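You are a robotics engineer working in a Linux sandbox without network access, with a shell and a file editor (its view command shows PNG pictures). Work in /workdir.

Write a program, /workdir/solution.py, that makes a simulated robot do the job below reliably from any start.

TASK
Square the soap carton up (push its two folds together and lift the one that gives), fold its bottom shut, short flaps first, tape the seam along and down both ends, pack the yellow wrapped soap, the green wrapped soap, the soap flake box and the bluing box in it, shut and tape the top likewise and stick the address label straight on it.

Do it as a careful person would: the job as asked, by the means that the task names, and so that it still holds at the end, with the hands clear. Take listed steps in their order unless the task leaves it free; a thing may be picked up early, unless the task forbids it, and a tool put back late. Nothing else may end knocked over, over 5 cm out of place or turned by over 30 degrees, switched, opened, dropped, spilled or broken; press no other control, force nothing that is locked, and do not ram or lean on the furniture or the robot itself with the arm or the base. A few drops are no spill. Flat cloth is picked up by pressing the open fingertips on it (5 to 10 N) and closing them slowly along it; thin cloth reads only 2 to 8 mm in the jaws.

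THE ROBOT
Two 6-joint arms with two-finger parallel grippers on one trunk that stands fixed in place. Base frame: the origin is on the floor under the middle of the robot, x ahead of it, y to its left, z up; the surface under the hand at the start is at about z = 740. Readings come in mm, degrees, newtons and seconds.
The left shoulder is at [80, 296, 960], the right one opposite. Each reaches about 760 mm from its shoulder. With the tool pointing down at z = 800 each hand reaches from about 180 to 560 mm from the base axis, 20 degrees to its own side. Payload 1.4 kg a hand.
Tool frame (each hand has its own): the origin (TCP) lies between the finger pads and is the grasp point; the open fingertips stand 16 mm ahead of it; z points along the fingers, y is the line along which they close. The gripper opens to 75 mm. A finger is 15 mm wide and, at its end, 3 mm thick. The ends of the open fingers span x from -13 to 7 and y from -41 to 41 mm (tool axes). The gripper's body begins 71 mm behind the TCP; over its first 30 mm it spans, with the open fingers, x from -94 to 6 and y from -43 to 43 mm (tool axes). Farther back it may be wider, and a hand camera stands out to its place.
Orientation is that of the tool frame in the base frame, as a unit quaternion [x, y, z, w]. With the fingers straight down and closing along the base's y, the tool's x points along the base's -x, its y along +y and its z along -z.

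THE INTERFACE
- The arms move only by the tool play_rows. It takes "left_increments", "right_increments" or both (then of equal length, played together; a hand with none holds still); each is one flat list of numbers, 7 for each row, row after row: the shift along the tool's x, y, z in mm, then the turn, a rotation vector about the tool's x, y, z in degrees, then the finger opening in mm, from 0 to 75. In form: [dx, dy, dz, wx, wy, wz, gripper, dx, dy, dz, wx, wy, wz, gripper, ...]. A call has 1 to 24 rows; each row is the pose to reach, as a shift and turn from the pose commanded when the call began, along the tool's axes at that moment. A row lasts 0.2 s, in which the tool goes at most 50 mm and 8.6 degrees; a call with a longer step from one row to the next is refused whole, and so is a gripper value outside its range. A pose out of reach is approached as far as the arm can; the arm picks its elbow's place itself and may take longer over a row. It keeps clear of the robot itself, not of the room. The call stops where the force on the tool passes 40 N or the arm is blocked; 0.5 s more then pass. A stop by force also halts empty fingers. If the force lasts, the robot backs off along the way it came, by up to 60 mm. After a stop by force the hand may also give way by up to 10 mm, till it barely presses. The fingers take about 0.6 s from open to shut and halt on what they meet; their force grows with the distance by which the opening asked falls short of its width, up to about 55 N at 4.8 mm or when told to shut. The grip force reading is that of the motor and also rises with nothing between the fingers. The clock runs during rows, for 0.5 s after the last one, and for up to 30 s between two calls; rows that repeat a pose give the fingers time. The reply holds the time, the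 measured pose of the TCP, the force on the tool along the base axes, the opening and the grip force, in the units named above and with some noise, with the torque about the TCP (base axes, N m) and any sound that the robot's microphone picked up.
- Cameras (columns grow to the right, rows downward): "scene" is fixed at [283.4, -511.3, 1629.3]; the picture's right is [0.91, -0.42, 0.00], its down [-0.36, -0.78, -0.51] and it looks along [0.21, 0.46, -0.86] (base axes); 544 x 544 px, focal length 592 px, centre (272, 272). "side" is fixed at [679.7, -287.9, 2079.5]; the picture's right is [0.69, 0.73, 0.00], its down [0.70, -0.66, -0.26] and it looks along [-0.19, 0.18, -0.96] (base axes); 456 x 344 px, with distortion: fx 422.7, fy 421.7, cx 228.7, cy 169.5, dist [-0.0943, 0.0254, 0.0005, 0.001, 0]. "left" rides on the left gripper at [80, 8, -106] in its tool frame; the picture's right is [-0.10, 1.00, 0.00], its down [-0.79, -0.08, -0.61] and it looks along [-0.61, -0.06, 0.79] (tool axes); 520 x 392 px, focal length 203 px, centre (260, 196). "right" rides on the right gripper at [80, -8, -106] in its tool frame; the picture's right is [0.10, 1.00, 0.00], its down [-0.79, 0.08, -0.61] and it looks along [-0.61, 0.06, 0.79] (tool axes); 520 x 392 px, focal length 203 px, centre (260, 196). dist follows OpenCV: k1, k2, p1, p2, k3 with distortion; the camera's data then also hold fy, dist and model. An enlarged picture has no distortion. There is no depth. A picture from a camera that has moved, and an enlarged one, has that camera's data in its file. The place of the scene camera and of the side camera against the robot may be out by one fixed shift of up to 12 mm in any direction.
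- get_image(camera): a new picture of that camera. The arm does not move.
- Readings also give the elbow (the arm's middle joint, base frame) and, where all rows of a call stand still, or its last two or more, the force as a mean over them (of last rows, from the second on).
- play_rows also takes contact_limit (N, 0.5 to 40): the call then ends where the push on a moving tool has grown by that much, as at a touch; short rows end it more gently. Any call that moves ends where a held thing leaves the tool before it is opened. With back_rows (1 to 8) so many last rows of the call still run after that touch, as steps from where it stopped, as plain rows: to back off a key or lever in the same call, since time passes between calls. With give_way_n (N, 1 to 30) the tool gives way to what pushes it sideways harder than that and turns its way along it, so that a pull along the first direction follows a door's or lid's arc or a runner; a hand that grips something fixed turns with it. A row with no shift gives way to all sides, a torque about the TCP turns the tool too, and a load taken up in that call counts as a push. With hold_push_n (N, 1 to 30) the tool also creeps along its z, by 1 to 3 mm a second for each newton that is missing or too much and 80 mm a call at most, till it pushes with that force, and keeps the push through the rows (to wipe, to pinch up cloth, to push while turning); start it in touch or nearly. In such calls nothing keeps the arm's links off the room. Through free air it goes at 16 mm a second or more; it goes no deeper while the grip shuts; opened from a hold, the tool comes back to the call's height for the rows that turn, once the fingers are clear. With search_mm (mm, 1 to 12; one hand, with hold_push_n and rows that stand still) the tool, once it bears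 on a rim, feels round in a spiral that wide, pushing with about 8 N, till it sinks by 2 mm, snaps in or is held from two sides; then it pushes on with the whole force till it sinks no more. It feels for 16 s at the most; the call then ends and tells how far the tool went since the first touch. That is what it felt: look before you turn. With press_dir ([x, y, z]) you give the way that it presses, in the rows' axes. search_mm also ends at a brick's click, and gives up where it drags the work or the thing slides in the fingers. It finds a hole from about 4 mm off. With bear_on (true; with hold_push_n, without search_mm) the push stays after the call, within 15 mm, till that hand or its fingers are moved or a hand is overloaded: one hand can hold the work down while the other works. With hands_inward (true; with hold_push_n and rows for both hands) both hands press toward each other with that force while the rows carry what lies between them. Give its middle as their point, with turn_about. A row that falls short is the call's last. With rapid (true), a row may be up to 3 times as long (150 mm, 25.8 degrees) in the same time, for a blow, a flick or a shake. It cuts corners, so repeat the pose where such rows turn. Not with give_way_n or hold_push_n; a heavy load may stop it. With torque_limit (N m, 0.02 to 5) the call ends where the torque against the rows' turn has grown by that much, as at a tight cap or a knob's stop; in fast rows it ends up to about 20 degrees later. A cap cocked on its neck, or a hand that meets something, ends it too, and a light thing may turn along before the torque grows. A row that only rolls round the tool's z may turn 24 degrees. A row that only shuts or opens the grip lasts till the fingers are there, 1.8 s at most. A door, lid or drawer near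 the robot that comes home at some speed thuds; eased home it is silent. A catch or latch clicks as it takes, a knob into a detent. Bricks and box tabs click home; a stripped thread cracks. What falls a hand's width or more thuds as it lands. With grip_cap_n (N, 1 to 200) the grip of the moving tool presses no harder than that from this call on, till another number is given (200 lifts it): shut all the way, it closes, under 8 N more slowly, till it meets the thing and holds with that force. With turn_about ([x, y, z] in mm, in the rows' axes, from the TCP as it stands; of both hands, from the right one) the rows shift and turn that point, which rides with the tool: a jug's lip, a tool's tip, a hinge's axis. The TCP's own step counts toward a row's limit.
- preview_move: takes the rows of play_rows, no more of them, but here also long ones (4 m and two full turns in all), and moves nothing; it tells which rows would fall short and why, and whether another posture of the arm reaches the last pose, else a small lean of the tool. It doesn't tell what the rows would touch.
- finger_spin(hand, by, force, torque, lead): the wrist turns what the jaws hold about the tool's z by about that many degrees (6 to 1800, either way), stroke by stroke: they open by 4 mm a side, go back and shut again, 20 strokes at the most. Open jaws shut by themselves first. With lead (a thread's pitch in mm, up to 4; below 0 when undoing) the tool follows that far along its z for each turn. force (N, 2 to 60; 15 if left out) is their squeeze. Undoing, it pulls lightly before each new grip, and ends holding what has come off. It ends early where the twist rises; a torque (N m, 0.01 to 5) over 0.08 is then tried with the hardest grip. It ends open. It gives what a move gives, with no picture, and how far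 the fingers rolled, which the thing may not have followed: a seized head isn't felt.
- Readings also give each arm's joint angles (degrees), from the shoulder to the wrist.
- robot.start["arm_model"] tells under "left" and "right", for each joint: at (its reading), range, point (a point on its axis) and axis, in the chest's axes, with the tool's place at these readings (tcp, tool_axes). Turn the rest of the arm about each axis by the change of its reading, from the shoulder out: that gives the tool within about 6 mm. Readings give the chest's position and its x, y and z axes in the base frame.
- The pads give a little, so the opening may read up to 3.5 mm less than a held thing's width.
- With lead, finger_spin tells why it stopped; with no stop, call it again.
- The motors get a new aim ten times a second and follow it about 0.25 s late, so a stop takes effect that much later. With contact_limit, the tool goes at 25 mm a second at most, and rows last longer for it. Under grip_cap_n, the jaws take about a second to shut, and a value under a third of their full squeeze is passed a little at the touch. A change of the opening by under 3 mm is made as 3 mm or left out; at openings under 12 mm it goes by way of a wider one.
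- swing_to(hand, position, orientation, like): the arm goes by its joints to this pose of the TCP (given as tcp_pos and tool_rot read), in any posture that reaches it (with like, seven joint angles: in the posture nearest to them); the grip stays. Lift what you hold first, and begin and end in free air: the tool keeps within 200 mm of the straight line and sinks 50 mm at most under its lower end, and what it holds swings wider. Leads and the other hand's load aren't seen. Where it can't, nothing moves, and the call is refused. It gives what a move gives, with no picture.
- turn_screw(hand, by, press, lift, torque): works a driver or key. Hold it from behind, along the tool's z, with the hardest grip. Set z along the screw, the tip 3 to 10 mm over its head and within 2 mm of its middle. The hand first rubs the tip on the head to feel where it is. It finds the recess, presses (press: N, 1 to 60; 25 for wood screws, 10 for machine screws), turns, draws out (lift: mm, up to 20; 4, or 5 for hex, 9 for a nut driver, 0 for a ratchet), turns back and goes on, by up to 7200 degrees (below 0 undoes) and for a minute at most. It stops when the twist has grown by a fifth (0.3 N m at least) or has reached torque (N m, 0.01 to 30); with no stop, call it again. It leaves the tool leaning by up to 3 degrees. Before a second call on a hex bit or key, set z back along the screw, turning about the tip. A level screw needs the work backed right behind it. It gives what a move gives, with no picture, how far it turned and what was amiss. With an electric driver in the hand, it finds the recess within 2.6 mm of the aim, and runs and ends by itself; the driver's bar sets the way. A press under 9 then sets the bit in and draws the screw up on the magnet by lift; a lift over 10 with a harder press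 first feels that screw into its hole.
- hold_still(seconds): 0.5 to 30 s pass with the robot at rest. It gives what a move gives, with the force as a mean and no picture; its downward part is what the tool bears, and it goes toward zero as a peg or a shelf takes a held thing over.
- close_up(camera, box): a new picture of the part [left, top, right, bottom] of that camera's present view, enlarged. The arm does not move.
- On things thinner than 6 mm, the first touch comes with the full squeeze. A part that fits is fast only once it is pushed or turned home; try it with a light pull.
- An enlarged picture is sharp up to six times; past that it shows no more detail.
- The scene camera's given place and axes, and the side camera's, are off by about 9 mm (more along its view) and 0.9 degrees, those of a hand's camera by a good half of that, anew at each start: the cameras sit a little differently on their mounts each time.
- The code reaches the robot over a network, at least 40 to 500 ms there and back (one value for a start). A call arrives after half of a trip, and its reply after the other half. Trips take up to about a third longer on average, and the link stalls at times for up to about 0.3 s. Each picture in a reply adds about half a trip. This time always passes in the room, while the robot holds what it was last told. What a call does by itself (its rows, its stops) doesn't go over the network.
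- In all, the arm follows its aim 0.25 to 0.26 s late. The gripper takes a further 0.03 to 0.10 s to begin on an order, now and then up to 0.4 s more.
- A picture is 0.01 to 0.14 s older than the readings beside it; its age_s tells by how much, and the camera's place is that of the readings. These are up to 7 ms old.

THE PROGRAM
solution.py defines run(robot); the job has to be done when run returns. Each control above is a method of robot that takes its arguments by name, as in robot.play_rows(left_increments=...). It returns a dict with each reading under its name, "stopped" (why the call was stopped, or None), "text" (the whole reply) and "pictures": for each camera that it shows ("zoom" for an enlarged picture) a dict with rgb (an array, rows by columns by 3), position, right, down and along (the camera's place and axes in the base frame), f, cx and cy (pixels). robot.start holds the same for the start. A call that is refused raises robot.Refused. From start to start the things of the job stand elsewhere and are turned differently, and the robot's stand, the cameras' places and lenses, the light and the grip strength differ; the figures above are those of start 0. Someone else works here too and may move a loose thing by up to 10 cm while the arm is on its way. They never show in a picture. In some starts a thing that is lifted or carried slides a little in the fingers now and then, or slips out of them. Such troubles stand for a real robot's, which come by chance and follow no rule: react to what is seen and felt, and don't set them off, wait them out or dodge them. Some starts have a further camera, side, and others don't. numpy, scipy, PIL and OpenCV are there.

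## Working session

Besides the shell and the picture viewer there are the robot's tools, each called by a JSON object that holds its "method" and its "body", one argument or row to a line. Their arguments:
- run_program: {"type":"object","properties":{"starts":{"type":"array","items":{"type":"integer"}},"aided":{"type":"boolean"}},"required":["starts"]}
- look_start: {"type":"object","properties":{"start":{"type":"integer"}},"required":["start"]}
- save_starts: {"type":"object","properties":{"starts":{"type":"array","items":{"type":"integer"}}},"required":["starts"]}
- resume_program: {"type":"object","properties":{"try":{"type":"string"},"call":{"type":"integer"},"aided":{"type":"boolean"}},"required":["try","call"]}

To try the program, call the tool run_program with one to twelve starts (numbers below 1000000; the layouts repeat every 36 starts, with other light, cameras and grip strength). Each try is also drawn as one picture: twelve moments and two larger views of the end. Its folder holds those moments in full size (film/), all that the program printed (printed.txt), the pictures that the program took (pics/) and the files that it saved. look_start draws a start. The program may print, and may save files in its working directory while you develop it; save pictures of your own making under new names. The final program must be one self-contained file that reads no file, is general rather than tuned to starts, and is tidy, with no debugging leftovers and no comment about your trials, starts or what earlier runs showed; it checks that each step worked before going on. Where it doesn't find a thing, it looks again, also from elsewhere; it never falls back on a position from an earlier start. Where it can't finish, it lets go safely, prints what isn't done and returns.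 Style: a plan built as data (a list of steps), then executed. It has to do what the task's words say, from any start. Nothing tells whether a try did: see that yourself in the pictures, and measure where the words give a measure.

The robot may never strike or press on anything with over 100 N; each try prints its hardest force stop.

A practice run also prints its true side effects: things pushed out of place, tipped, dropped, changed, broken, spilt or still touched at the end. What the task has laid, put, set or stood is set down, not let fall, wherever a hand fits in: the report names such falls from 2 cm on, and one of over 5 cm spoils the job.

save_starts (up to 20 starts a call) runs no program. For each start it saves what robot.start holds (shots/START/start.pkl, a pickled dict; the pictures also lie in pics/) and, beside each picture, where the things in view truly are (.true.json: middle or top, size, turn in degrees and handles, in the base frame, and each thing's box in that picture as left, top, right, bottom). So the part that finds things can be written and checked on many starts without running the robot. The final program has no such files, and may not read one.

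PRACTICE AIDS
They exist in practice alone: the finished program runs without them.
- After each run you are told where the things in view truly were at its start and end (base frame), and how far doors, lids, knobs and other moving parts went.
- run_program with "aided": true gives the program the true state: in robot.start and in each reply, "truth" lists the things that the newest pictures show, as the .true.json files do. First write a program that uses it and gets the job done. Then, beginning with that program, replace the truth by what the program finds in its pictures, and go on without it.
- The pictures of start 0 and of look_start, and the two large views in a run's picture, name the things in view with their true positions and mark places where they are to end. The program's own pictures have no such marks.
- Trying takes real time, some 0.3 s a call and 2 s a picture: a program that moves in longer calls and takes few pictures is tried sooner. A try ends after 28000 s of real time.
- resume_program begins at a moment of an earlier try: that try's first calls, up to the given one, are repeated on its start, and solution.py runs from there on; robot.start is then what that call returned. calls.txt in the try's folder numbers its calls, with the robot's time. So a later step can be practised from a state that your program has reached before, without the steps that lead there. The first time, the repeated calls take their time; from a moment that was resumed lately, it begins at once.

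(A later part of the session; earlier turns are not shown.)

```bash
cd /workdir; cat src/k_goods.py
```

```text
# ---------------------------------------------------------------- moving and packing the goods

EASY, FEASIBLE, LIFT = 6.0, 13.0, 62.0
SLOTS, FLOOR = dict(zip(GOODS, (34, -34, 34, -34))), 1.5 * BOARD - LONG_HINGE


def good_grasp(size, along, pitch=0.0):
    return Pose((limited(along, size[0] / 2 - 12), 0, 23 - size[2] / 2), ry(pitch) @ rx(180))


def both_ways(good):
    return [Block(good.pose @ Pose(R=rz(a)), good.size) for a in (0, 180)]


def tipped(good, lean):
    """The pose of one of the goods as it is tipped onto a long edge."""
    return (good.pose @ Pose(R=rx(lean))).shifted(good.size[1] / 2 * abs(sin(lean)) * UP)


def grasp_stances(hand, good, grasp, lean=0.0):
    """At one of the goods and just clear of it."""
    core, pose = Block(good.pose, good.size - (0, 20, 0)), tipped(good, lean) @ grasp
    return [Stance({hand: p}, [core], {hand: round(good.size[1] + 22)}) for p in (pose, pose.backed(80), pose.shifted(LIFT * UP))]


def slot_of(job, name):
    """Where it is to lie in the carton: two side by side and two on these, clear of the left flap's swing."""
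    size, box = job.goods[name].size, job.carton.pose
    place = vec(SLOTS[name], -22, FLOOR + size[2] / 2)
    for below in [good for other, good in job.packed.items() if SLOTS[other] == SLOTS[name]]:
        place[2] += below.size[2]
    return Block(box @ Pose(place, rz(90)), size)


def over_flaps(good):
    """How far above its place it clears the open flaps."""
    return TABLE + 2 * LONG_HINGE + FLAP + 20 - (good.pose.p[2] - good.size[2] / 2)


def slot_stances(job, name, grasp, lean):
    slot = slot_of(job, name)
    walls, pose = carton_blocks(job.carton.pose, job.carton.upper, solid=False), tipped(slot, lean) @ grasp
    return [Stance({"right": pose.shifted(share * over_flaps(slot) * UP)}, walls, {"right": round(slot.size[1] + 8)})
            for share in (0, 0.3, 1)]


def awkwardness(hand, good, obstacles):
    """The strain of taking it in one of the plainest ways."""
    return min(worst(grasp_stances(hand, way, good_grasp(good.size, 12, pitch)), obstacles)
               for way in both_ways(good) for pitch in (6, 22))


class PickPlan:
    """How a hand takes one of the goods: which way round, where, and leaning how far there and in the carton."""

    def __init__(self, job, name, hand, to_pack=False, carton=None):
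        plans = []
        for good in both_ways(job.goods[name]):
            def stances(x):
                grasp = good_grasp(good.size, *x[:2])
                for stance in grasp_stances(hand, good, grasp, limited(x[2], 22)):
                    stance.others = (carton or job.carton).blocks()
                    yield stance
                if to_pack:
                    yield from slot_stances(job, name, grasp, x[3])

            usual = (8 + 4 * to_pack, 4 * to_pack, 0, -SLOTS[name] / 5)
            x, left = tune(stances, usual, (6, 14, 4, 5), job.obstacles(name, "carton"))
            plans.append((left + np.abs(x[1:3]) @ (0.06, 0.25), good, x))
        self.strain, self.good, x = min(plans, key=lambda plan: plan[0])
        self.grasp, self.lean, self.packing_lean = good_grasp(self.good.size, *x[:2]), limited(x[2], 22), x[3]
        log('   plan', name[:6], hand, x, round(self.strain, 1))  # DEV


def search_good(job, name):
    return search(job, functools.partial(find_good, name=name, others=job.other_goods(name)), name)


def search_carton(job, name):
    """The block of one of the goods if it lies in the open carton."""
    box, slot = job.carton.pose, slot_of(job, name)
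    job.travel({"right": (slot.pose @ good_grasp(slot.size, 12, 4)).shifted(over_flaps(slot) * UP)}, {"right": 60}, rest=1)
    levels = [box @ Pose((0, -10, FLOOR + height), rz(90)) for height in (0, 38)[:1 + bool(job.packed)]]
    good, match = fit_good(job.rig.look_at(box.p, 320), name, levels, 72, job.other_goods(name), job.carton.blocks())
    log('   in carton', name, match, good and box.inv()(good.pose.p))  # DEV
    return good if match > THING_MATCH else None


def still_there(job, name, hand):
    """Measures anew where one of the goods lies, and tells whether that is about where it was thought to."""
    good = job.goods[name]
    pose = see_close(job, good_model(GOODS[name][0], good.size), good.pose, 110, hand)
    job.goods[name] = Block(pose, good.size) if pose else search_good(job, name)
    return pose and sum(pose.gap(good.pose)) < 18


def pick(job, name, hand, to_pack=False):
    rig = job.rig
    for _ in range(4):
        plan = PickPlan(job, name, hand, to_pack)
        good = job.goods[name] = plan.good
        grasp = plan.grasp
        if plan.strain > FEASIBLE + 5:
            raise Trouble(f"no way to take hold of the {name}")
        job.travel({hand: (tipped(good, plan.lean) @ grasp).backed(80)}, {hand: round(good.size[1] + 22)}, rest=2)
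        if still_there(job, name, hand):
            break
    else:
        raise Trouble(f"the {name} does not stay in place")
    pose = tipped(job.goods[name], plan.lean)
    close_in(rig, hand, pose @ grasp, 40)
    rig.set_grip(hand, 0, rest=6, grip_cap_n=25)
    if rig.opening(hand) < 20:
        raise Trouble(f"the fingers missed the {name}")
    length, width, height = good.size
    balls = np.array([(x, 0, 0, max(width, height) / 2 + 2) for x in np.linspace(-1, 1, 4) * (length / 2 - 16)])
    job.take_up(hand, name, Pose(pose.inv()(rig.pose(hand).p) * (1, 0, 1), grasp.R), balls)
    rig.go(hand, rig.aim[hand].shifted(LIFT * UP), step=18)
    if not -6 < rig.opening(hand) - width < 5:
        raise Trouble(f"the {name} sits askew in the fingers")
    return plan


def close_in(rig, hand, pose, distance):
    """Brings the fingers exactly to a pose, along their own direction from this far back."""
    rig.go(hand, pose.backed(distance), step=25, rest=1)
    rig.settle(hand, pose.backed(distance))
    lag = rig.aim[hand].p - rig.pose(hand).p
    rig.go(hand, pose.shifted(lag * (1, 1, 0)), step=14, rest=1)
    rig.settle(hand, pose, tries=2)


def put(job, hand, place, height, wide, lean=0.0):
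    """Sets down what the hand holds, from this high above its place, and withdraws the same way."""
    rig, (name, grasp) = job.rig, job.holding[hand]
    pose, near = tipped(place, lean) @ grasp, min(height, 48)
    job.travel({hand: pose.shifted(height * UP)}, step=36, rest=1)
    rig.go(hand, pose.shifted(near * UP), step=25, rest=1)
    rig.settle(hand, pose.shifted(near * UP), tries=2)
    lag = rig.aim[hand].p - rig.pose(hand).p
    rig.go(hand, pose.shifted(lag * (1, 1, 0) - 2 * UP), step=12, rest=2)
    st(rig, 'put')  # DEV
    if rig.pose(hand).p[2] > pose.p[2] + 34:
        rig.go(hand, pose.shifted(height * UP), step=25)
        raise Trouble(f"something is in the way of the {name}")
    rig.set_grip(hand, min(round(rig.opening(hand) + wide), 75), rest=3, grip_cap_n=200, may_stop=True)
    job.let_be(hand, place)
    rig.go(hand, rig.aim[hand].shifted(50 * UP), step=15)
    rig.go(hand, pose.shifted(max(height, 75) * UP), step=30, rest=1)


def coming_obstacles(job, name):
    """All that is in the way of one of the goods now, or will be once the carton stands."""
    return job.obstacles(name) + (at_work(job, SHUT).blocks() if job.carton.lies() else [])


def slide_plan(job, name):
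    """A hand, its pose on top of one of the goods and a free, straight shift after which the left hand
    can take that more easily; None if there is no such shift."""
    good, obstacles = job.goods[name], job.obstacles(name)
    later, room = coming_obstacles(job, name), min(clearances(good.dots(), obstacles).min() - 1, 9)
    options, best = [], (awkwardness("left", good, later) - 1.5, None)
    for way in (vec(cos(a), sin(a), 0) for a in range(0, 360, 15)):
        ends = []
        for distance in range(15, 181, 15):
            moved = good.moved(Pose(distance * way))
            if clearances(moved.dots(), obstacles).min() < room or not job.table.holds(moved.corners(), 10).all():
                break
            ends.append((awkwardness("left", moved, later) + distance / 50, distance * way))
        options += sorted(ends, key=lambda end: end[0])[:1]
    for (cost, shift), hand in itertools.product(sorted(options, key=lambda option: option[0])[:8], HANDS):
        outward, across = Pose(R=rz(heading(good.pose.p - arm_base(hand)))), good.pose.R[:, 1]
        spot = good.pose.p + good.size[2] / 2 * UP - 6 * (unit(shift) @ across) * across

        def stances(x):
            press = touching(leaning(outward, *x), spot, UP)
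            return [Stance({hand: press.shifted(share * shift + gap * UP)}, [good.moved(Pose(share * shift))])
                    for share, gap in ((0, 0), (0, 35), (0.5, 0), (1, 0), (1, 35))]

        if cost < best[0]:
            x, left = tune(stances, (-20, 0, 0), (18, 12, 30), obstacles, [(-60, 0, 60), (-60, 0, -60)])
            if left < FEASIBLE and cost + left / 2 < best[0]:
                best = cost + left / 2, (hand, touching(leaning(outward, *x), spot, UP), shift)
                log('   slide', name[:6], hand, shift, x, round(cost, 1), round(left, 1))  # DEV
    return best[1]


def loosen(job, name):
    """Slides one of the goods under a fingertip until it is easy to take; gives the strain that is left."""
    rig = job.rig
    for attempt in range(6):
        strained = PickPlan(job, name, "left").strain
        plan = strained > EASY and attempt < 5 and slide_plan(job, name)
        if not plan:
            return strained
        (hand, press, shift), before = plan, job.goods[name]
        job.travel({hand: press.shifted(35 * UP)}, {hand: 0}, rest=3)
        if still_there(job, name, hand):
            press = press.shifted(job.goods[name].pose.p - before.pose.p)
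            rig.go(hand, press.shifted(14 * UP), step=15, rest=1)
            rig.settle(hand, press.shifted(14 * UP), within=3, tries=2)
            rig.go(hand, press, pushing(hand, press, -4 * UP), step=8, rest=1)
            st(rig, 'on top')  # DEV
            rig.go(hand, *[pushing(hand, press.shifted(share * shift), 2 * unit(shift) - 4 * UP) for share in (0, 0.5, 1)], step=10, rest=2)
            st(rig, 'slid')  # DEV
            rig.go(hand, press.shifted(shift), press.shifted(shift + 45 * UP), step=12, rest=2)
            job.goods[name] = job.goods[name].moved(Pose(shift))
            still_there(job, name, hand)


def hand_over_spot(job):
    return vec(max(job.table.near + 62, 310), job.work.p[1] + 255, TABLE)


def free_spot(job, name, grasp, for_right):
    """The free place on the table nearest to the hand-over spot where the left hand can set the good down:
    one from which the right hand can pack it, or else one outside the working zone. None if there is none."""
    size, obstacles = job.goods[name].size, coming_obstacles(job, name)
    grid = job.table.grid(TABLE + size[2] / 2, 25, 15.0).reshape(-1, 3)
    grid = grid[np.argsort(np.linalg.norm(grid - hand_over_spot(job), axis=1))[:200 if for_right else 1500]]
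    for margin, bearable in ((28, EASY), (16, EASY), (10, FEASIBLE)):
        zone = [] if for_right else job.zone if margin > 20 else job.zone[:-1]
        blocks, best = obstacles + [Block(b.pose, b.size + 24 - 2 * margin) for b in zone], (bearable, None)
        for place in grid[clearances(np.column_stack([grid, np.full(len(grid), size[1] / 2)]), blocks) > margin][:400]:
            for good in (Block(Pose(place, rz(yaw)), size) for yaw in range(0, 360, 20)):
                if job.rig.room("left", good.pose @ grasp) < 3:
                    continue
                if clearances(good.dots(), blocks).min() < margin or not job.table.holds(good.corners(), 8).all():
                    continue
                strained = worst(grasp_stances("left", good, grasp), obstacles)
                if for_right and strained < best[0]:
                    strained = max(strained, awkwardness("right", good, obstacles))
                best = min(best, (strained, good), key=lambda option: option[0])
            if best[0] < 2:
                break
        if best[1]:
            return best[1]


def shift_good(job, name, for_right):
    loosen(job, name)
    if not free_spot(job, name, PickPlan(job, name, "left").grasp, for_right):
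        raise Trouble(f"no free place for the {name}")
    pick(job, name, "left")
    put(job, "left", free_spot(job, name, job.holding["left"][1], for_right) or job.goods[name], LIFT, 22)


def hand_over(job, name):
    """The left hand brings it within the right hand's reach, and first clears a place for that if need be."""
    others = sorted(set(job.goods) - {name}, key=lambda other: -math.dist(job.goods[other].pose.p, hand_over_spot(job)))
    loosen(job, name)
    while others and not free_spot(job, name, PickPlan(job, name, "left").grasp, True):
        shift_good(job, others.pop(), False)
    shift_good(job, name, True)


def in_carton(job, name):
    return (np.abs(job.carton.pose.inv()(job.goods[name].pose.p)[:2]) < (HALF_WIDTH, HALF_LENGTH)).all()


def lies_packed(job, name):
    """Whether it lies in the carton already: about in its place, or where the hand cannot mend that."""
    good, slot = job.goods[name].pose, slot_of(job, name).pose
    in_place = math.dist(good.p, slot.p) < 16 and abs(good.R[:, 0] @ slot.R[:, 0]) > cos(12)
    return in_carton(job, name) and (in_place or PickPlan(job, name, "right", True).strain > FEASIBLE + 5)


def pack(job, name):
    """The right hand lays it in the carton."""
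    if not lies_packed(job, name):
        if not in_carton(job, name) and PickPlan(job, name, "right", True).strain > EASY + 2:
            hand_over(job, name)
        see_carton(job)
        lean = pick(job, name, "right", True).packing_lean
        slot = slot_of(job, name)
        put(job, "right", slot, over_flaps(slot), 9, lean)
        if not see_close(job, good_model(GOODS[name][0], slot.size), slot.pose, 110, "right"):
            job.lost[name] = "right"
            raise Trouble(f"the {name} is not to be seen in its place")
    job.packed[name] = job.goods.pop(name)
```

```bash
cd /workdir; cat src/a_base.py src/b_shape.py src/d_rig.py
```

```text
import functools
import itertools
import math
import re

import cv2
import numpy as np
from scipy.spatial.distance import cdist
from scipy.spatial.transform import Rotation

HANDS = ("left", "right")
CAMERAS = ("scene", *HANDS)
OTHER = {"left": "right", "right": "left"}
TABLE = 740.0


# ---------------------------------------------------------------- geometry

def vec(*values):
    return np.array(values, float)


def unit(v):
    return np.asarray(v, float) / np.linalg.norm(v)


def turn(rotvec):
    """Rotation matrix of a rotation vector in degrees."""
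    return cv2.Rodrigues(np.radians(np.asarray(rotvec, float)))[0]


def turn_of(matrix):
    return np.degrees(Rotation.from_matrix(matrix).as_rotvec())


def cos(angle):
    return math.cos(math.radians(angle))


def sin(angle):
    return math.sin(math.radians(angle))


def rx(a):
    return np.array([[1, 0, 0], [0, cos(a), -sin(a)], [0, sin(a), cos(a)]])


def ry(a):
    return np.array([[cos(a), 0, sin(a)], [0, 1, 0], [-sin(a), 0, cos(a)]])


def rz(a):
    return np.array([[cos(a), -sin(a), 0], [sin(a), cos(a), 0], [0, 0, 1]])


def heading(v):
    return math.degrees(math.atan2(v[1], v[0]))


def wrap(angle, period=360.0):
    return (angle + period / 2) % period - period / 2


def limited(value, bound):
    """The value, eased so that it stays within the bound either way."""
    return bound * np.tanh(value / bound)


def tool_axes(z, x):
    """Tool frame with the fingers along z and its x as near to x as can be."""
    z = unit(z)
    x = unit(np.asarray(x, float) - z * np.dot(z, x))
    return np.column_stack([x, np.cross(z, x), z])


DOWN = ry(180)
UP = vec(0, 0, 1)


class Pose:
    """A place p and axes R; pose @ pose chains, pose(points) maps points."""

    def __init__(self, p=(0, 0, 0), R=np.eye(3)):
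        self.p, self.R = np.array(p, float), np.array(R, float)

    def __matmul__(self, other):
        return Pose(self(other.p), self.R @ other.R)

    def __call__(self, points):
        return np.asarray(points, float) @ self.R.T + self.p

    def inv(self):
        return Pose(-self.R.T @ self.p, self.R.T)

    def shifted(self, shift):
        return Pose(self.p + shift, self.R)

    def backed(self, distance):
        return self.shifted(-distance * self.R[:, 2])

    def towards(self, other, share):
        twist = turn_of(self.R.T @ other.R)
        return Pose(self.p + share * (other.p - self.p), self.R @ turn(share * twist))

    def gap(self, other):
        return np.linalg.norm(other.p - self.p), np.linalg.norm(turn_of(self.R.T @ other.R))


# ---------------------------------------------------------------- the arms

SIDE = {"left": -1, "right": 1}
SAFE_RANGE = np.array([[-100, 120], [-60, 110], [32, 168], [-86, 86], [5, 175], [-116, 116.0]])
UPPER_ARM, FOREARM, WRIST = vec(0, 0, 264), vec(-60, 0, 245), vec(0, 0, 73.9)
WRIST_TO_TCP = vec(44, 0, 166.4)


def arm_base(hand):
    return vec(60, -300 * SIDE[hand], 960)


def arm_frames(hand, q):
    """Frames of upper arm, forearm, wrist link and tool for six joint angles."""
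    s = SIDE[hand]
    upper = Pose(arm_base(hand), rz(s * q[0])) @ Pose((20, 0, 0), ry(q[1]))
    fore = upper @ Pose(UPPER_ARM, ry(q[2]))
    wrist = fore @ Pose(FOREARM, ry(q[3]))
    tool = wrist @ Pose(WRIST, rx(s * (q[4] - 90)) @ rz(s * q[5])) @ Pose(WRIST_TO_TCP)
    return upper, fore, wrist, tool


def forward(hand, q):
    return arm_frames(hand, q)[-1]


def inverse(hand, pose):
    """Joint angles for a tool pose; too far away, the elbow angle comes out too small."""
    s = SIDE[hand]
    centre = pose(-WRIST_TO_TCP) - arm_base(hand)
    yaw = heading(centre)
    local = rz(-yaw) @ pose.R
    lean = math.degrees(math.asin(min(1, max(-1, -local[1, 2]))))
    pitch = wrap(heading(local[[2, 0], 2]) - 135) + 135
    roll = heading(((ry(pitch) @ rx(lean)).T @ local)[:, 0])
    out = math.hypot(centre[0], centre[1]) - 20 - WRIST[2] * sin(pitch)
    up = centre[2] - WRIST[2] * cos(pitch)
    a, b = UPPER_ARM[2], math.hypot(FOREARM[0], FOREARM[2])
    bend_cos = (out ** 2 + up ** 2 - a * a - b * b) / (2 * a * b)
    bend = math.degrees(math.acos(min(1, max(-1, bend_cos))))
    shoulder = heading((up, out)) - heading((a + b * cos(bend), b * sin(bend)))
    elbow = bend + heading((FOREARM[2], -FOREARM[0])) - 100 * max(0.0, bend_cos - 1)
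    return vec(s * yaw, shoulder, elbow, pitch - shoulder - elbow, 90 + s * lean, s * roll)


def sag(q):
    """How far the joints give under the arm's own weight, beyond their readings."""
    pitch = q[1] + q[2] + q[3]
    hang = 0.9 * sin(pitch) * cos(q[4] - 90) + 0.5 * sin(pitch) - 0.22 * cos(pitch)
    lean = 0.5 * cos(pitch) * -sin(q[4] - 90)
    fore = 3.2 * sin(q[1] + q[2] - 14) + hang
    upper = 8.0 * sin(q[1]) + fore
    return vec(0, 0.04 * upper, 0.04 * fore, 0.45 * hang + 0.14 * np.tanh(hang / 0.05),
               0.45 * lean + 0.14 * np.tanh(lean / 0.05), 0)


FRICTION = vec(0.22, 0.52, 0.55, 0.38, 0.45, 0.42)
STIFFNESS = vec(80, 80, 80, 10, 10, 10)
TIP = vec(0, 0, 15)


def pushing(hand, pose, force, point=TIP):
    """The pose to command so that the soft arm stands at pose, exerting force at a tool point."""
    q = inverse(hand, pose)
    slopes = np.array([forward(hand, q + d)(point) - forward(hand, q - d)(point) for d in 0.5 * np.eye(6)])
    torques = np.degrees(slopes) @ np.asarray(force, float) / 1000
    return forward(hand, q + np.degrees(torques / STIFFNESS))

# ---------------------------------------------------------------- shapes and clearance

class Block:
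    """A block: the pose of its middle and its size along that pose's axes."""

    def __init__(self, pose, size):
        self.pose, self.size = pose, np.array(size, float)

    def corners(self):
        return self.pose(self.size / 2 * np.array([(x, y, z) for x in (-1, 1) for y in (-1, 1) for z in (-1, 1)]))

    def moved(self, pose):
        return Block(pose @ self.pose, self.size)

    def dots(self):
        """Balls without a radius, all over the block."""
        xs, ys, zs = (np.linspace(-s / 2, s / 2, 2 + int(s / 30)) for s in self.size)
        return placed(self.pose, np.array([(x, y, z, 0) for x in xs for y in ys for z in zs]))


def span(frame, xs, ys, zs):
    """The block between these bounds along the axes of a frame."""
    return Block(frame @ Pose(np.mean([xs, ys, zs], axis=1)), np.ptp([xs, ys, zs], axis=1))


FINGER_SECTIONS = ((12.5, 3, -9), (5, 4, -16), (-4, 6, -25), (-14, 8, -34), (-25, 13, -45), (-38, 19, -60), (-54, 26, -94))
FINGER_BALLS = np.array([[x, thick - r, z, r] for z, thick, back in FINGER_SECTIONS for r in [max(3.5, thick / 2)]
                         for x in np.linspace(8 - r, back + r, 2 + int((8 - back) / (2 * r + 12)))])
BODY_BALLS = np.array([[x, y, -75, 14] for x in (-80, -55, -30, -5) for y in (-30, 0, 30)]
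                      + [[-44, 0, z, 31] for z in (-105, -135, -170)]
                      + [[-80, 0, -100, 15], [88, 0, -121, 19]] + [[x, 0, -122, 6] for x in range(0, 70, 11)], float)
WRIST_BALLS = np.array([[0, 0, 0, 38], [0, 0, 40, 34], [-50, 0, 74, 34], [0, 0, 74, 34]], float)
ARM_BALLS = np.array([[-60, 0, z, 36] for z in (60, 110, 160, 205)] + [[0, 0, 0, 48]], float)
UPPER_BALLS = np.array([[0, 0, z, 46] for z in range(0, 264, 44)], float)
NOTHING = np.zeros((0, 4))


def placed(pose, balls):
    return np.column_stack([pose(balls[:, :3]), balls[:, 3]])


@functools.lru_cache(maxsize=None)
def gripper_balls(opening):
    finger = FINGER_BALLS + (0, opening / 2, 0, 0)
    return np.vstack([np.stack([finger, finger * (1, -1, 1, 1)], 1).reshape(-1, 4), BODY_BALLS])


def hand_balls(hand, pose, opening, q):
    """Balls (centre, radius) that cover fingers, gripper, camera and forearm; the fingertips come first."""
    _, fore, wrist, _ = arm_frames(hand, q)
    return np.vstack([placed(pose, gripper_balls(opening)), placed(wrist, WRIST_BALLS), placed(fore, ARM_BALLS)])


def clearances(balls, blocks):
    """For each ball, its distance from the nearest of the blocks."""
    places, axes, sizes = (np.array(v) for v in zip(*[(b.pose.p, b.pose.R, b.size) for b in blocks]))
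    excess = np.abs((balls[:, :3] - places[:, None]) @ axes) - sizes[:, None] / 2
    return (np.sqrt((np.maximum(excess, 0) ** 2).sum(2)) + np.minimum(excess.max(2), 0)).min(0) - balls[:, 3]


def balls_apart(a, b):
    return (cdist(a[:, :3], b[:, :3]) - b[:, 3]).min(1) - a[:, 3]


ROBOT = [Block(Pose((45, 0, 825)), (250, 880, 66)), Block(Pose((-30, 0, 1200)), (70, 70, 700)),
         Block(Pose((65, 300, 930)), (100, 100, 150)), Block(Pose((65, -300, 930)), (100, 100, 150))]
TABLE_TOP = Block(Pose((600, 0, TABLE - 50)), (800, 2000, 100))

# ---------------------------------------------------------------- moving

class Trouble(Exception):
    """A step did not work out."""


def in_steps(start, goals, step, spin):
    """Rows of poses, by hand, through the goals, no more than step mm and spin degrees apart."""
    rows = []
    for goal in goals:
        far, turned = np.max([start[h].gap(goal[h]) for h in goal], axis=0)
        count = max(1, int(np.ceil(max(far / step, turned / spin) - 1e-6)))
        rows += [{h: start[h].towards(goal[h], (i + 1) / count) for h in goal} for i in range(count)]
        start = goal
    return rows


class Rig:
    """The robot in true coordinates: corrects readings and commands by the calibration."""

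    def __init__(self, robot):
        self.robot, self.reply = robot, robot.start
        self.offsets = {h: np.zeros(6) for h in HANDS}
        self.told = {h: self.read(h) for h in HANDS}
        self.aim = {h: self.pose(h) for h in HANDS}
        self.lead = {h: np.zeros(6) for h in HANDS}
        self.led = {h: inverse(h, self.aim[h]) for h in HANDS}
        self.grip = {h: float(np.clip(round(self.opening(h)), 0, 75)) for h in HANDS}
        self.nominal_mounts = {h: Pose((80, -8 * SIDE[h], -106), tool_axes(
            (-0.6097, 0.0597 * SIDE[h], 0.7902), (0.0974 * SIDE[h], 0.9953, 0))) for h in HANDS}
        self.mounts = dict(self.nominal_mounts)
        self.scene = View(robot.start["pictures"]["scene"], "scene")
        self.casts = dict.fromkeys(CAMERAS, np.zeros(3))
        self.held, self.unsure, self.heard = dict.fromkeys(HANDS, NOTHING), set(), []

    def read(self, hand):
        return Pose(self.reply[hand + "_tcp_pos"], Rotation.from_quat(self.reply[hand + "_tool_rot"]).as_matrix())

    def opening(self, hand):
        return self.reply[hand + "_opening"]

    def to_true(self, hand, pose):
        q = inverse(hand, pose)
        return forward(hand, q + sag(q) + self.offsets[hand])

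    def pose(self, hand):
        return self.to_true(hand, self.read(hand))

    def room(self, hand, pose):
        """Degrees that the joints have left to their ends at this pose."""
        q = inverse(hand, pose) - self.offsets[hand]
        return min((q - SAFE_RANGE[:, 0]).min(), (SAFE_RANGE[:, 1] - q).min())

    def adopt(self, calibration):
        self.offsets, self.mounts = calibration["offsets"], calibration["mounts"]
        self.scene.pose = nudged(self.scene.told, calibration["scene"])
        self.aim = {h: forward(h, self.led[h] + self.offsets[h]) for h in HANDS}

    def balls(self, hand):
        """Balls that cover the whole arm as it stands, with what it holds."""
        pose = self.pose(hand)
        q = inverse(hand, pose)
        return np.vstack([hand_balls(hand, pose, round(self.opening(hand)), q),
                          placed(arm_frames(hand, q)[0], UPPER_BALLS), placed(pose, self.held[hand])])

    def look(self, camera, box=None):
        if box is None:
            picture = self.robot.get_image(camera=camera)["pictures"][camera]
        else:
            picture = self.robot.close_up(camera=camera, box=[int(v) for v in box])["pictures"]["zoom"]
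        view = View(picture, camera, self.scene.pose)
        if camera in HANDS:
            tool = view.told @ self.nominal_mounts[camera].inv()
            view.joints = inverse(camera, tool)
            view.pose = self.to_true(camera, tool) @ self.mounts[camera]
        view.cast = self.casts[camera]
        view.mask_out(np.vstack([self.balls(h) for h in HANDS]))
        return view

    def look_at(self, place, size, cameras=CAMERAS):
        """Views of the space this wide around a place, from those of the cameras that have it before them."""
        views = []
        for camera in cameras:
            if camera in HANDS:
                pose, f, frame = self.pose(camera) @ self.mounts[camera], 203, vec(520, 392)
            else:
                pose, f, frame = self.scene.pose, self.scene.f, 2 * self.scene.centre
            local = pose.inv()(place)
            depth = max(local[2], 1)
            middle, half = frame / 2 + f * local[:2] / depth, frame / frame[1] * f * size / 2 / depth
            if local[2] > 40 and (np.abs(middle - frame / 2) < frame / 2 + 0.4 * half).all():
                low = np.clip(middle - half, 0, frame - 2 * half)
                views.append(self.look(camera, (*low, *low + 2 * half) if half[1] < 0.4 * frame[1] else None))
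        return views

    def command(self, hand, pose):
        """The pose to ask for, with the joints led on by as much as their friction holds them back."""
        q = inverse(hand, pose) - self.offsets[hand]
        self.lead[hand] = np.clip(self.lead[hand] + 2.5 * (q - self.led[hand]), -FRICTION, FRICTION)
        self.led[hand] = q
        return forward(hand, np.clip(q - sag(q) + self.lead[hand], SAFE_RANGE[:, 0], SAFE_RANGE[:, 1]))

    def follow(self, paths, grips=None, step=35.0, spin=7.0, rest=0, may_stop=False, **options):
        """Leads one or both hands through lists of poses in step."""
        grips = {h: float((grips or {}).get(h, self.grip[h])) for h in paths}
        goals = [{h: path[min(k, len(path) - 1)] for h, path in paths.items()}
                 for k in range(max(len(path) for path in paths.values()))]
        goals = in_steps(self.aim, goals, step, spin)
        rows = in_steps(self.told, [{h: self.command(h, goal[h]) for h in paths} for goal in goals], 49.5, 8.5)
        rows += [rows[-1]] * rest
        self.grip.update(grips)
        for first in range(0, len(rows), 24):
            chunk, increments = rows[first:first + 24], {}
            for h in paths:
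                shifts = [self.told[h].inv() @ row[h] for row in chunk]
                increments[h + "_increments"] = [float(v) for s in shifts for v in (*s.p, *turn_of(s.R), grips[h])]
            self.reply = self.robot.play_rows(**increments, **options)
            self.heard += re.findall(r"\w+", " ".join(re.findall(r"heard: (.*)", self.reply["text"])))
            short = re.search(r"(\w+) hand out of reach.*?row (\d+)", self.reply["text"])
            stopped = self.reply["stopped"] or short and short[0]
            if stopped: log('STOP', [l for l in self.reply["text"].split(chr(10)) if not l.startswith(('left_', 'right_', 'chest', 'time')) and 'allow a turn' not in l])  # DEV
            for h in paths:
                self.told[h], self.aim[h] = chunk[int(short[2]) - 1 if short else -1][h], goals[-1][h]
                dev_lag(self, h)  # DEV
                if stopped:
                    self.aim[h] = self.to_true(h, self.told[h])
                if self.reply["stopped"] or short and short[1] == h:
                    self.told[h], self.aim[h] = self.read(h), self.pose(h)
                    self.unsure.add(h)
            if stopped and may_stop:
                return
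            if stopped:
                raise Trouble(f"stopped: {stopped}")

    def both(self, pairs, **options):
        """Leads both hands through a list of poses by hand."""
        self.follow({h: [pair[h] for pair in pairs] for h in HANDS}, **options)

    def wait(self, seconds):
        self.reply = self.robot.hold_still(seconds=seconds)

    def resync(self, hand):
        """In free air: sets the commanded pose anew, which a call that ended early leaves in doubt."""
        self.aim[hand] = self.pose(hand)
        self.told[hand] = told = self.command(hand, self.aim[hand])
        self.reply = self.robot.swing_to(hand=hand, position=told.p.tolist(), like=self.reply[hand + "_joint angles"],
                                         orientation=Rotation.from_matrix(told.R).as_quat().tolist())
        self.unsure.discard(hand)

    def go(self, hand, *poses, grip=None, **options):
        self.follow({hand: poses}, None if grip is None else {hand: grip}, **options)

    def set_grip(self, hand, grip, rest=3, **options):
        self.go(hand, self.aim[hand], grip=grip, rest=rest, **options)

    def settle(self, hand, goal, within=1.5, tries=3):
        """Moves the command on until the hand itself stands at the goal."""
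        for _ in range(tries):
            at = self.pose(hand)
            far, turned = at.gap(goal)
            aim = self.aim[hand]
            if max(far, turned) < within or aim.gap(at)[0] > 30:
                break
            self.go(hand, Pose(aim.p + 0.9 * (goal.p - at.p), turn(0.9 * turn_of(goal.R @ at.R.T)) @ aim.R), rest=1)
```

```bash
cd /workdir; cat src/e_plan.py src/f_carton.py src/j_job.py src/y_run.py
```

```text
# ---------------------------------------------------------------- choosing postures

class Stance:
    """Poses of one or both hands at one moment, with the work that their tips may touch.
    Poses that are only commanded, in order to press on something, need to clear nothing but the robot."""

    def __init__(self, poses, work=(), openings=None, held=(), others=(), commanded=False):
        self.poses, self.work, self.openings, self.held = poses, list(work), openings or {}, held
        self.others, self.commanded = list(others), commanded


COMFORT = vec(10, 10, 14, 10, 10, 12)


def strain(stance, obstacles):
    """How far joints and clearances fall short of what is comfortable; all zero if they don't."""
    parts, bodies = [], []
    for hand, pose in stance.poses.items():
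        q, opening = inverse(hand, pose), stance.openings.get(hand, 0)
        parts.append(1.5 * (COMFORT - np.minimum(q - SAFE_RANGE[:, 0], SAFE_RANGE[:, 1] - q)))
        bodies.append(hand_balls(hand, pose, opening, q))
        if stance.commanded:
            parts.append(12 - clearances(bodies[-1], ROBOT))
            continue
        behind_tips = np.linalg.norm(gripper_balls(opening)[:, [0, 2]] - (0, 15), axis=1)
        wanted = np.r_[np.clip(0.2 * behind_tips - 3, -3, 12), np.full(9, 15)]
        parts.append(wanted - clearances(bodies[-1], stance.work + [TABLE_TOP]))
        parts.append(14 - clearances(bodies[-1], obstacles + stance.others + ROBOT))
    if len(stance.held):
        parts.append(10 - clearances(stance.held, obstacles + ROBOT))
        bodies[-1] = np.vstack([bodies[-1], stance.held])
    if len(bodies) == 2:
        parts.append(25 - balls_apart(*bodies))
    return np.maximum(np.concatenate(parts), 0)


def worst(stances, obstacles):
    return max(strain(stance, obstacles).max() for stance in stances)


def minimise(residuals, x, rounds=14, longest=1.5):
    """Damped Gauss-Newton steps on the sum of squares; gives the numbers and their residuals."""
    now, damping = residuals(x), 1.0
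    for _ in range(rounds):
        slopes = np.array([residuals(x + d) - now for d in 0.02 * np.eye(len(x))]).T / 0.02
        for _ in range(5):
            step = np.linalg.solve(slopes.T @ slopes + damping * np.eye(len(x)), -slopes.T @ now)
            step *= min(1.0, longest / (np.abs(step).max() + 1e-9))
            after = residuals(x + step)
            if after @ after < now @ now:
                break
            damping, longest = 5 * damping, 0.6 * np.abs(step).max()
        else:
            break
        gain, x, now, damping = now @ now - after @ after, x + step, after, damping / 3
        if gain < 0.3 + 0.01 * (now @ now):
            break
    return x, now


def tune(stances_of, usual, leeway, obstacles=(), starts=()):
    """The numbers near the usual ones for which all stances are comfortable, and the worst strain left."""
    usual, leeway, best = np.array(usual, float), np.array(leeway, float), None

    def residuals(x):
        return np.concatenate([2 * x] + [strain(s, list(obstacles)) for s in stances_of(usual + leeway * x)])

    for first in (usual, *starts):
        x, left = minimise(residuals, (np.array(first) - usual) / leeway)
        if best is None or left @ left < best[0]:
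            best = left @ left, usual + leeway * x, left[len(x):].max()
        if best[2] < 3:
            break
    return best[1:]


def leaning(frame, toward, left, spin):
    """Fingers down in a frame, the hand spun about them and then leant along its x and y."""
    return frame.R @ turn((-left, toward, 0)) @ rz(spin) @ DOWN


# ---------------------------------------------------------------- ways through free air

class Space:
    """Tells which joint angles of one arm keep clear of blocks and of the other arm."""

    def __init__(self, rig, hand, blocks, other, opening, held):
        self.hand, self.blocks, self.other = hand, list(blocks) + ROBOT + [TABLE_TOP], other
        self.opening, self.held = opening, held
        self.low, self.high = (SAFE_RANGE + rig.offsets[hand][:, None] + (2, -2)).T
        self.ends = []

    def balls(self, q):
        pose = forward(self.hand, q)
        return np.vstack([hand_balls(self.hand, pose, self.opening, q), placed(pose, self.held)])

    def room(self, q):
        balls = self.balls(q)
        return min(clearances(balls, self.blocks).min(), balls_apart(balls, self.other).min() - 8)

    def free(self, q):
        """Well clear, or near an end of the way and no closer to things than that end is."""
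        return self.room(q) >= min([22] + [room - 1.5 + 0.7 * np.abs(q - end).max() for end, room in self.ends])

    def open_between(self, a, b):
        count = int(np.abs((b - a) * JOINT_REACH).sum() / 14) + 2
        return all(self.free(a + (b - a) * share) for share in (0.5 + 0.618 * np.arange(count)) % 1)

    def way(self, start, goal):
        """Joint angles from start to goal, by way of as few and as near postures as can be found."""
        self.ends = [(q, self.room(q)) for q in (start, goal)]
        if self.open_between(start, goal):
            return [start, goal]
        random = np.random.default_rng(0)
        trees = [[start]], [[goal]]
        for k in range(1500):
            mine, theirs = trees[k % 2], trees[1 - k % 2]
            stem = mine[random.integers(len(mine))]
            spread = random.choice([4, 10, 20]) * vec(0.7, 0.7, 0.7, 1.2, 1.2, 1.5)
            share = random.choice([0, 0.3, 0.5])
            q = np.clip(stem[-1] + share * (theirs[0][0] - stem[-1]) + random.normal(0, spread), self.low, self.high)
            if self.free(q) and self.open_between(stem[-1], q):
                mine.append(stem + [q])
                for branch in sorted(theirs, key=lambda b: np.abs(b[-1] - q).sum())[:2]:
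                    if self.open_between(q, branch[-1]):
                        return self.shortened((mine[-1] + branch[::-1])[::1 - 2 * (k % 2)])
        raise Trouble(f"no free way for the {self.hand} hand")

    def shortened(self, way):
        for _ in range(3):
            for i in range(len(way) - 2, 0, -1):
                if self.open_between(way[i - 1], way[i + 1]):
                    del way[i]
                    continue
                nearer = 0.6 * way[i] + 0.2 * (way[i - 1] + way[i + 1])
                if self.free(nearer) and all(self.open_between(nearer, way[j]) for j in (i - 1, i + 1)):
                    way[i] = nearer
        return way


JOINT_REACH = vec(6, 6, 5, 4, 3, 2)


def row_joints(hand, way, step):
    """Joint angles along a way, one row of motion apart."""
    rows = [way[0]]
    for a, b in zip(way, way[1:]):
        count = int(np.abs(b - a).max() / 0.8) + 1
        fine = [a + (b - a) * (i + 1) / count for i in range(count)]
        for q in fine[:-1]:
            far, turned = forward(hand, rows[-1]).gap(forward(hand, q))
            if far > 0.8 * step or turned > step / 7:
                rows.append(q)
        rows.append(b)
    return rows


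def travel(rig, goals, blocks, grips=None, step=44.0, rest=0):
    """Takes one or both hands through free air to their goals, together where that is safe."""
    grips = grips or {}
    for hand in rig.unsure & set(goals):
        rig.resync(hand)
    at = {h: inverse(h, rig.pose(h) if h not in goals else rig.aim[h]) for h in HANDS}
    spaces = {h: Space(rig, h, blocks, None, max(rig.grip[h], grips.get(h, 0)), rig.held[h]) for h in HANDS}
    ends = {h: inverse(h, goal) for h, goal in goals.items()}
    order = sorted(goals, key=lambda h: -balls_apart(spaces[h].balls(ends[h]), spaces[OTHER[h]].balls(at[OTHER[h]])).min())
    rows = {}
    for hand in order:
        if rig.room(hand, goals[hand]) < -2:
            raise Trouble(f"out of reach for the {hand} hand")
        spaces[hand].other = spaces[OTHER[hand]].balls(at[OTHER[hand]])
        rows[hand] = row_joints(hand, spaces[hand].way(at[hand], ends[hand]), step)
        at[hand] = ends[hand]
    if len(order) == 2:
        first, second = order
        for wait in range(0, len(rows[first]) + 3, 3):
            later = rows[second][:1] * wait + rows[second]
            pairs = [(rows[first][min(k, len(rows[first]) - 1)], q) for k, q in enumerate(later + later[-1:] * len(rows[first]))]
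            if all(balls_apart(spaces[first].balls(a), spaces[second].balls(b)).min() > 25 for a, b in pairs):
                break
        rows[second] = later
    rig.follow({h: [forward(h, q) for q in rows[h][1:]] for h in rows}, grips, step=49, spin=8.4, rest=rest)

# ---------------------------------------------------------------- the carton

BOARD, FLAP = 3.5, 86.0
HALF_LENGTH, HALF_WIDTH, SHORT_HINGE, LONG_HINGE = 121.75, 86.75, 47.0, 50.5
FLAPS = {"left": (0, 1), "right": (0, -1), "far": (1, 0), "near": (-1, 0)}


def flap_frame(box, flap, angle):
    """Frame on the hinge of an upper flap: x out of its outer face, z up the flap. box is the frame
    of the standing carton: in the middle of its walls, y along the seam to the left, z up."""
    x, y = FLAPS[flap]
    return box @ Pose((x * HALF_WIDTH, y * HALF_LENGTH, LONG_HINGE if x else SHORT_HINGE),
                      rz(heading((x, y))) @ ry(-angle))


def carton_blocks(box, angles, solid=True):
    """The standing carton as blocks: its walls down to the table, and the upper flaps at these angles."""
    depth = box.p[2] - TABLE
    blocks = [Block(flap_frame(box, f, a) @ Pose((0, 0, FLAP / 2)), (BOARD, 233 if FLAPS[f][0] else 163, FLAP))
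              for f, a in angles.items()]
    if solid:
        return blocks + [Block(box @ Pose((0, 0, (SHORT_HINGE - depth) / 2)), (177, 247, SHORT_HINGE + depth))]
    return blocks + [Block(flap_frame(box, f, 0) @ Pose((0, 0, -(depth + 50) / 2)),
                           (BOARD, 247 if FLAPS[f][0] else 177, depth + 50)) for f in FLAPS]


def fingertip(axes, normal, opening=0.0, side=0):
    """The point of a fingertip, in the tool frame, that meets a face with this outward normal."""
    return vec(0.5, side * (opening / 2 + 1), 13.5) - vec(6.5, 1.5, 2.5) * np.tanh(3 * axes.T @ normal)


def touching(axes, point, normal, gap=0.0, opening=0.0, side=0):
    return Pose(point + gap * normal - axes @ fingertip(axes, normal, opening, side), axes)


def on_flap(box, flap, angle, radius, along, axes, gap=0.0, opening=0.0, side=0):
    """The hand with a fingertip on the outer face of a flap; along counts toward the box's x or y."""
    frame = flap_frame(box, flap, angle)
    point = frame((BOARD / 2, 0, radius)) + along * box.R[:, 1 if FLAPS[flap][0] else 0]
    return touching(axes, point, frame.R[:, 0], gap, opening, side)


def flap_push(box, flap, angle, radius):
    """The force that a flap takes, this far from its hinge, on its way to being shut."""
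    moment = (290 if FLAPS[flap][0] else 205) * min(1.0, 0.1 + angle / 60)
    return -moment / radius * flap_frame(box, flap, angle).R[:, 0]


def blend(x, at, knots):
    """Numbers between rows of x, which hold at the knots."""
    return np.array([np.interp(at, knots, column) for column in np.reshape(x, (len(knots), -1)).T])

# ---------------------------------------------------------------- what is known, and looking again

SURVEY = {"left": [(12, 5, 104, 66, 90, 10), (12, 8, 100, 62, 112, -55), (40, -2, 108, 62, 116, -80),
                   (20, 22, 80, 48, 80, -75), (8, 8, 116, 42, 56, 40), (20, 18, 86, 76, 72, 85)],
          "right": [(6, 5, 104, 66, 90, 5), (-12, 8, 100, 62, 112, -62), (14, -2, 108, 62, 118, -100),
                    (20, 22, 80, 48, 80, -75), (8, 8, 116, 42, 56, 40), (20, 18, 86, 76, 72, 85)]}
REST = {"left": forward("left", (-5, 2, 98, 72, 90, 0)), "right": forward("right", (-18, 2, 98, 72, 90, 0))}
GUN_BLOCKS = [span(Pose(), (-297, -160), (18, 42), (-29, 18)), span(Pose(), (-165, -52), (-5, 112), (-29, 29)),
              span(Pose(), (-60, 12), (-12, 35), (-29, 27))]
LOOKOUT = {"left": (345, 65, 1085, 100), "right": (255, -355, 952, 0)}
THING_MATCH, CARTON_MATCH, CLEAR_MATCH = 0.4, 0.16, 0.215


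class Job:
    """The robot, and all that is known of the table and the things on it."""

    def __init__(self, robot):
        self.rig = Rig(robot)
        self.table = self.carton = self.gun = self.gun_home = self.feeder = None
        self.goods, self.packed, self.clutter, self.mishaps = {}, {}, [], []
        self.square_at = self.route = self.work = self.zone = self.keeping = None
        self.holding, self.pressing, self.lost = {}, False, {}

    def things(self):
        """Blocks for each of the loose things on the table."""
        things = {name: [block] for name, block in self.goods.items()}
        if self.gun:
            things["gun"] = [block.moved(self.gun) for block in GUN_BLOCKS]
        if self.feeder:
            things["feeder"] = [FEEDER.moved(self.feeder), Block(self.feeder, LABEL)]
        if self.carton:
            things["carton"] = self.carton.blocks()
        carried = [name for name, _ in self.holding.values()]
        return {name: blocks for name, blocks in things.items() if name not in carried}

    def other_goods(self, name):
        return [good for other, good in {**self.goods, **self.packed}.items() if other != name and other not in self.lost]

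    def take_up(self, hand, name, grasp, balls):
        self.holding[hand], self.rig.held[hand] = (name, grasp), placed(grasp.inv(), balls)

    def let_be(self, hand, place):
        name, self.rig.held[hand] = self.holding.pop(hand)[0], NOTHING
        if name in GOODS:
            self.goods[name] = place
        if name == "gun":
            self.gun = place

    def obstacles(self, *without):
        return self.clutter + [b for name, blocks in self.things().items() if name not in without for b in blocks]

    def travel(self, goals, grips=None, **options):
        """Takes hands to their goals; an idle hand that would be in the way goes to rest."""
        for hand, goal in list(goals.items()):
            idle = OTHER[hand] not in goals and not (self.keeping or self.pressing)
            wanted = np.vstack([hand_balls(hand, p, 75, inverse(hand, p)) for p in (goal, goal.backed(-80))])
            if idle and balls_apart(wanted, self.rig.balls(OTHER[hand])).min() < 60:
                goals = {**goals, OTHER[hand]: REST[OTHER[hand]]}
        travel(self.rig, goals, self.obstacles(), grips, **options)


def look_round(job, postures=range(6)):
    """Views of the whole table from several postures of both arms."""
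    views = []
    for k in postures:
        job.travel({h: forward(h, SURVEY[h][k]) for h in HANDS}, dict.fromkeys(HANDS, 75), rest=2)
        views += [job.rig.look(camera) for camera in (CAMERAS if k == 1 else HANDS)]
    return views


def sure(found, least, what):
    pose, match = found
    if match < least:
        raise Trouble(f"the {what} is not to be seen")
    return pose


def survey(job):
    """Calibrates arms and cameras by views of the table, and finds all things in them."""
    rig = job.rig
    views = look_round(job)
    calibration = calibrate(views, rig.nominal_mounts)
    log('calibrated', calibration['good'], calibration['miss'])  # DEV
    if min(calibration["good"][h] for h in HANDS) < 150:
        raise Trouble("the cameras show too little of the table")
    rig.adopt(calibration)
    dump('survey.pkl', dict(views=[plain(v) for v in views], start=list(DEV.truth.values())))  # DEV
    middle = level_grid(np.arange(330, 640, 10.0), np.arange(-450, 250, 10.0), TABLE)
    for camera in CAMERAS:
        tints = [chroma(v.sample(v.rgb, middle))[v.sees(middle)] for v in views if v.camera == camera]
        rig.casts[camera] = np.median(np.vstack(tints), axis=0) - WOOD
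    for view in views:
        view.cast = rig.casts[view.camera]
    table = job.table = Table(views)
    for name in sorted(GOODS):
        job.goods[name] = sure(find_good(views, table, name, job.other_goods(name)), THING_MATCH, name)
    job.feeder = sure(find_label(views, table), THING_MATCH, "label")
    job.gun = job.gun_home = sure(find_gun(views, table), THING_MATCH - 0.1, "tape gun")
    job.carton = Carton(sure(find_flat(views, table), CARTON_MATCH, "carton"), 2.0)
    job.clutter = table.clutter(views, [b for blocks in job.things().values() for b in blocks])
    dev_survey(job, views)  # DEV


def stand_back(job, hands=HANDS):
    """Takes hands to where they look down on the carton and leave the scene camera's view of it free."""
    def pose(x):
        return Pose(x[:3], tool_axes(vec(*job.carton.pose.p[:2], TABLE + 50) - x[:3], (-1, 0, -1)) @ rz(x[3]))

    job.travel({h: pose(tune(lambda x: [Stance({h: pose(x)}, openings={h: 75})], LOOKOUT[h], (25, 25, 20, 20), job.obstacles())[0])
                for h in hands}, rest=2)


def see_carton(job, *flaps, reach=16, swing=5):
    """Measures where the carton is and how the named upper flaps stand; gives how far it was off (mm).
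    job.mishaps lists the other ways in which it may have come to lie."""
    before, screens = job.carton, job.obstacles("carton")[len(job.clutter):]

    def fitted(guess, far, turned):
        sight = Sight(views, guess.pose.p, 250 + far, screens)
        seen = Carton(sight.fit(guess.model(), guess.pose, far, turned), guess.wall, guess.upper, guess.lower)
        loose_walls = seen.upper == seen.lower == OPEN and (job.mishaps or seen.wall > 10)
        if loose_walls:
            seen = fit_walls(sight, seen)
        for flap in flaps:
            seen.upper[flap] = flap_angle(sight, seen, flap)
        if flaps or loose_walls:
            seen.pose = sight.fit(seen.model(), seen.pose, 6, 1)
        return seen, sight.match(seen.model(), seen.pose)

    for last_look in (bool(job.keeping or job.holding or job.pressing), True):
        views = job.rig.look_at(before.pose.p, 460 + 2 * reach)
        seen, match = fitted(before, reach, swing)
        if match < CLEAR_MATCH + 0.04 * bool(job.mishaps):
            log('   weak %.2f' % match)  # DEV
            other, fit = max([fitted(before, 112, 36)] + [fitted(guess, 72, 20) for guess in job.mishaps], key=lambda option: option[1])
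            if fit > max(match + 0.03, CLEAR_MATCH - 0.02):
                seen, match = other, fit
        dev_carton(job, views, seen, match, flaps)  # DEV
        if match > (CLEAR_MATCH if job.mishaps and not last_look else CARTON_MATCH - 0.04 * (last_look and not job.mishaps)):
            job.carton, job.mishaps = seen, []
            return np.dot(before.pose.gap(seen.pose), (1, 2.5))
        if last_look:
            raise Trouble("the carton is not to be seen as it should stand")
        stand_back(job)


def fit_walls(sight, carton):
    """The open carton with the angle between its walls measured."""
    for step, count, reach, swing in ((3.0, 6, 24, 2.3), (1.5, 2, 4.5, 0.6)):
        options = [carton.sheared(wall) for wall in np.clip(carton.wall + step * np.arange(-count, count + 1), 2, 135)]
        models = [option.model() for option in options]
        for option, model in zip(options, models):
            option.pose = sight.best_near(model, option.pose, reach, swing, step)[0]
        carton = options[np.argmax([sight.match(m, o.pose, max(1.2, 0.7 * step)) for o, m in zip(options, models)])]
    return carton


def flap_angle(sight, carton, flap):
    def score(angle, blur):
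        return sight.scores(carton.flap_model(flap, angle), carton.pose, np.zeros((1, 3)), blur)[0]

    rough = max(np.arange(-15, 121, 3.0), key=lambda a: score(a, 2.1))
    return max(rough + np.arange(-2, 3.0), key=lambda a: score(a, 1.2))


def approach(job, plan, grips, *flaps):
    """Takes hands to the start that plan() gives with its moves, again if the carton has moved meanwhile."""
    for _ in range(3):
        start, moves = plan()
        job.travel(start, grips, rest=1)
        if see_carton(job, *flaps) < 11:
            if any(job.rig.aim[h].gap(start[h])[0] > 10 for h in start):
                job.travel(start, grips, rest=1)
            return moves
    raise Trouble("the carton does not stay in place")


def see_close(job, model, guess, size, hand):
    """The pose of a thing that is about at guess, from a close look; None if it is not there."""
    views = job.rig.look_at(guess.p, size + 120, ("scene", hand))
    pose, match = best_fit(views, model, [guess], size, 16, 16, job.carton.blocks())
    dev_thing(job, views, model, guess, pose, match)  # DEV
    return pose if match > THING_MATCH else None


def search(job, find, what):
    """Looks for a thing all over the table: from where the hands are, then from elsewhere."""
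    found, match = find([job.rig.look(camera) for camera in CAMERAS], job.table)
    log('   searched', what, match)  # DEV
    if match > THING_MATCH + 0.1:
        return found
    return sure(find(look_round(job, (1, 3, 5)), job.table), THING_MATCH - 0.1, what)

# ---------------------------------------------------------------- the plan

def closing(end):
    return [(f"fold the {end}'s short flaps", fold_short_flaps),
            (f"fold the {end}'s far long flap", fold_long_flap, "far"),
            (f"fold the {end}'s near long flap", fold_long_flap, "near"),
            (f"tape the {end}", tape)]


PLAN = [("find the things", survey),
        ("make room", make_room),
        ("draw the flat carton near", draw_near),
        ("bring the goods within reach", gather_goods),
        ("square the carton up", square_up),
        ("turn it bottom up", turn_bottom_up),
        *closing("bottom"),
        ("turn it upright", turn_upright),
        *[(f"pack the {name}", pack, name) for name in GOODS],
        *closing("top"),
        ("put the tape gun back", return_gun),
        ("stick the label on", stick_label),
        ("check the label", check_label)]
TRIES = 4


def set_down(job, hand):
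    """Puts away the gun or the good that a hand still holds; if that has slipped out, finds it again."""
    rig, name = job.rig, job.holding[hand][0]
    if rig.opening(hand) < (0.15 if name == "label" else 12):
        job.let_be(hand, job.gun if name == "gun" else job.goods.get(name))
        job.lost[name] = hand
    elif name == "gun":
        lay_gun(job, job.gun)
    elif name in GOODS:
        put(job, hand, job.goods[name], LIFT, 22)


def let_go(job):
    """After trouble: both hands let go of the carton, put away what they hold and draw back."""
    rig, way_out, job.keeping, job.pressing = job.rig, job.keeping, None, False
    for hand in HANDS:
        rig.go(hand, rig.pose(hand), may_stop=True)
        if hand not in job.holding and rig.opening(hand) > rig.grip[hand] + 1:
            rig.set_grip(hand, min(rig.opening(hand) + 22, 75), grip_cap_n=200, may_stop=True)
    for hand in HANDS:
        near = job.carton and clearances(rig.balls(hand), job.obstacles()).min() < 15
        if hand == "right" and way_out:
            rig.go(hand, *way_out, step=15, may_stop=True)
        elif near and hand not in job.holding:
            rig.go(hand, rig.pose(hand).backed(60), step=20, may_stop=True)
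    for hand in list(job.holding):
        set_down(job, hand)


def look_again(job):
    """After trouble: finds the carton as it now stands, and whatever has slipped from the fingers."""
    stand_back(job)
    see_carton(job, reach=32, swing=8)
    while job.lost:
        name, hand = job.lost.popitem()
        if name in GOODS:
            job.goods[name] = hand == "right" and search_carton(job, name) or search_good(job, name)
        elif name == "gun":
            job.gun = search(job, find_gun, "tape gun")


def attempt(what, step, *arguments):
    try:
        step(*arguments)
    except (Trouble, arguments[0].rig.robot.Refused) as trouble:
        print(f"{what}: {trouble}")
        dev_trouble(arguments[0], what, trouble)  # DEV
        return False
    return True


def run(robot):
    job = Job(robot)
    job, first = dev_start(job)  # DEV
    for number, (what, step, *arguments) in enumerate(PLAN):
        if not dev_step(job, number, first, what): continue  # DEV
        for _ in range(TRIES):
            if attempt(what, step, job, *arguments):
                break
            if attempt("let go", let_go, job) and job.carton:
                attempt("look again", look_again, job)
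        else:
            print("Not done:", "; ".join(later[0] for later in PLAN[number:]))
            return
        dev_done(job, number, what)  # DEV
    print("The carton is packed, taped and labelled.")
```

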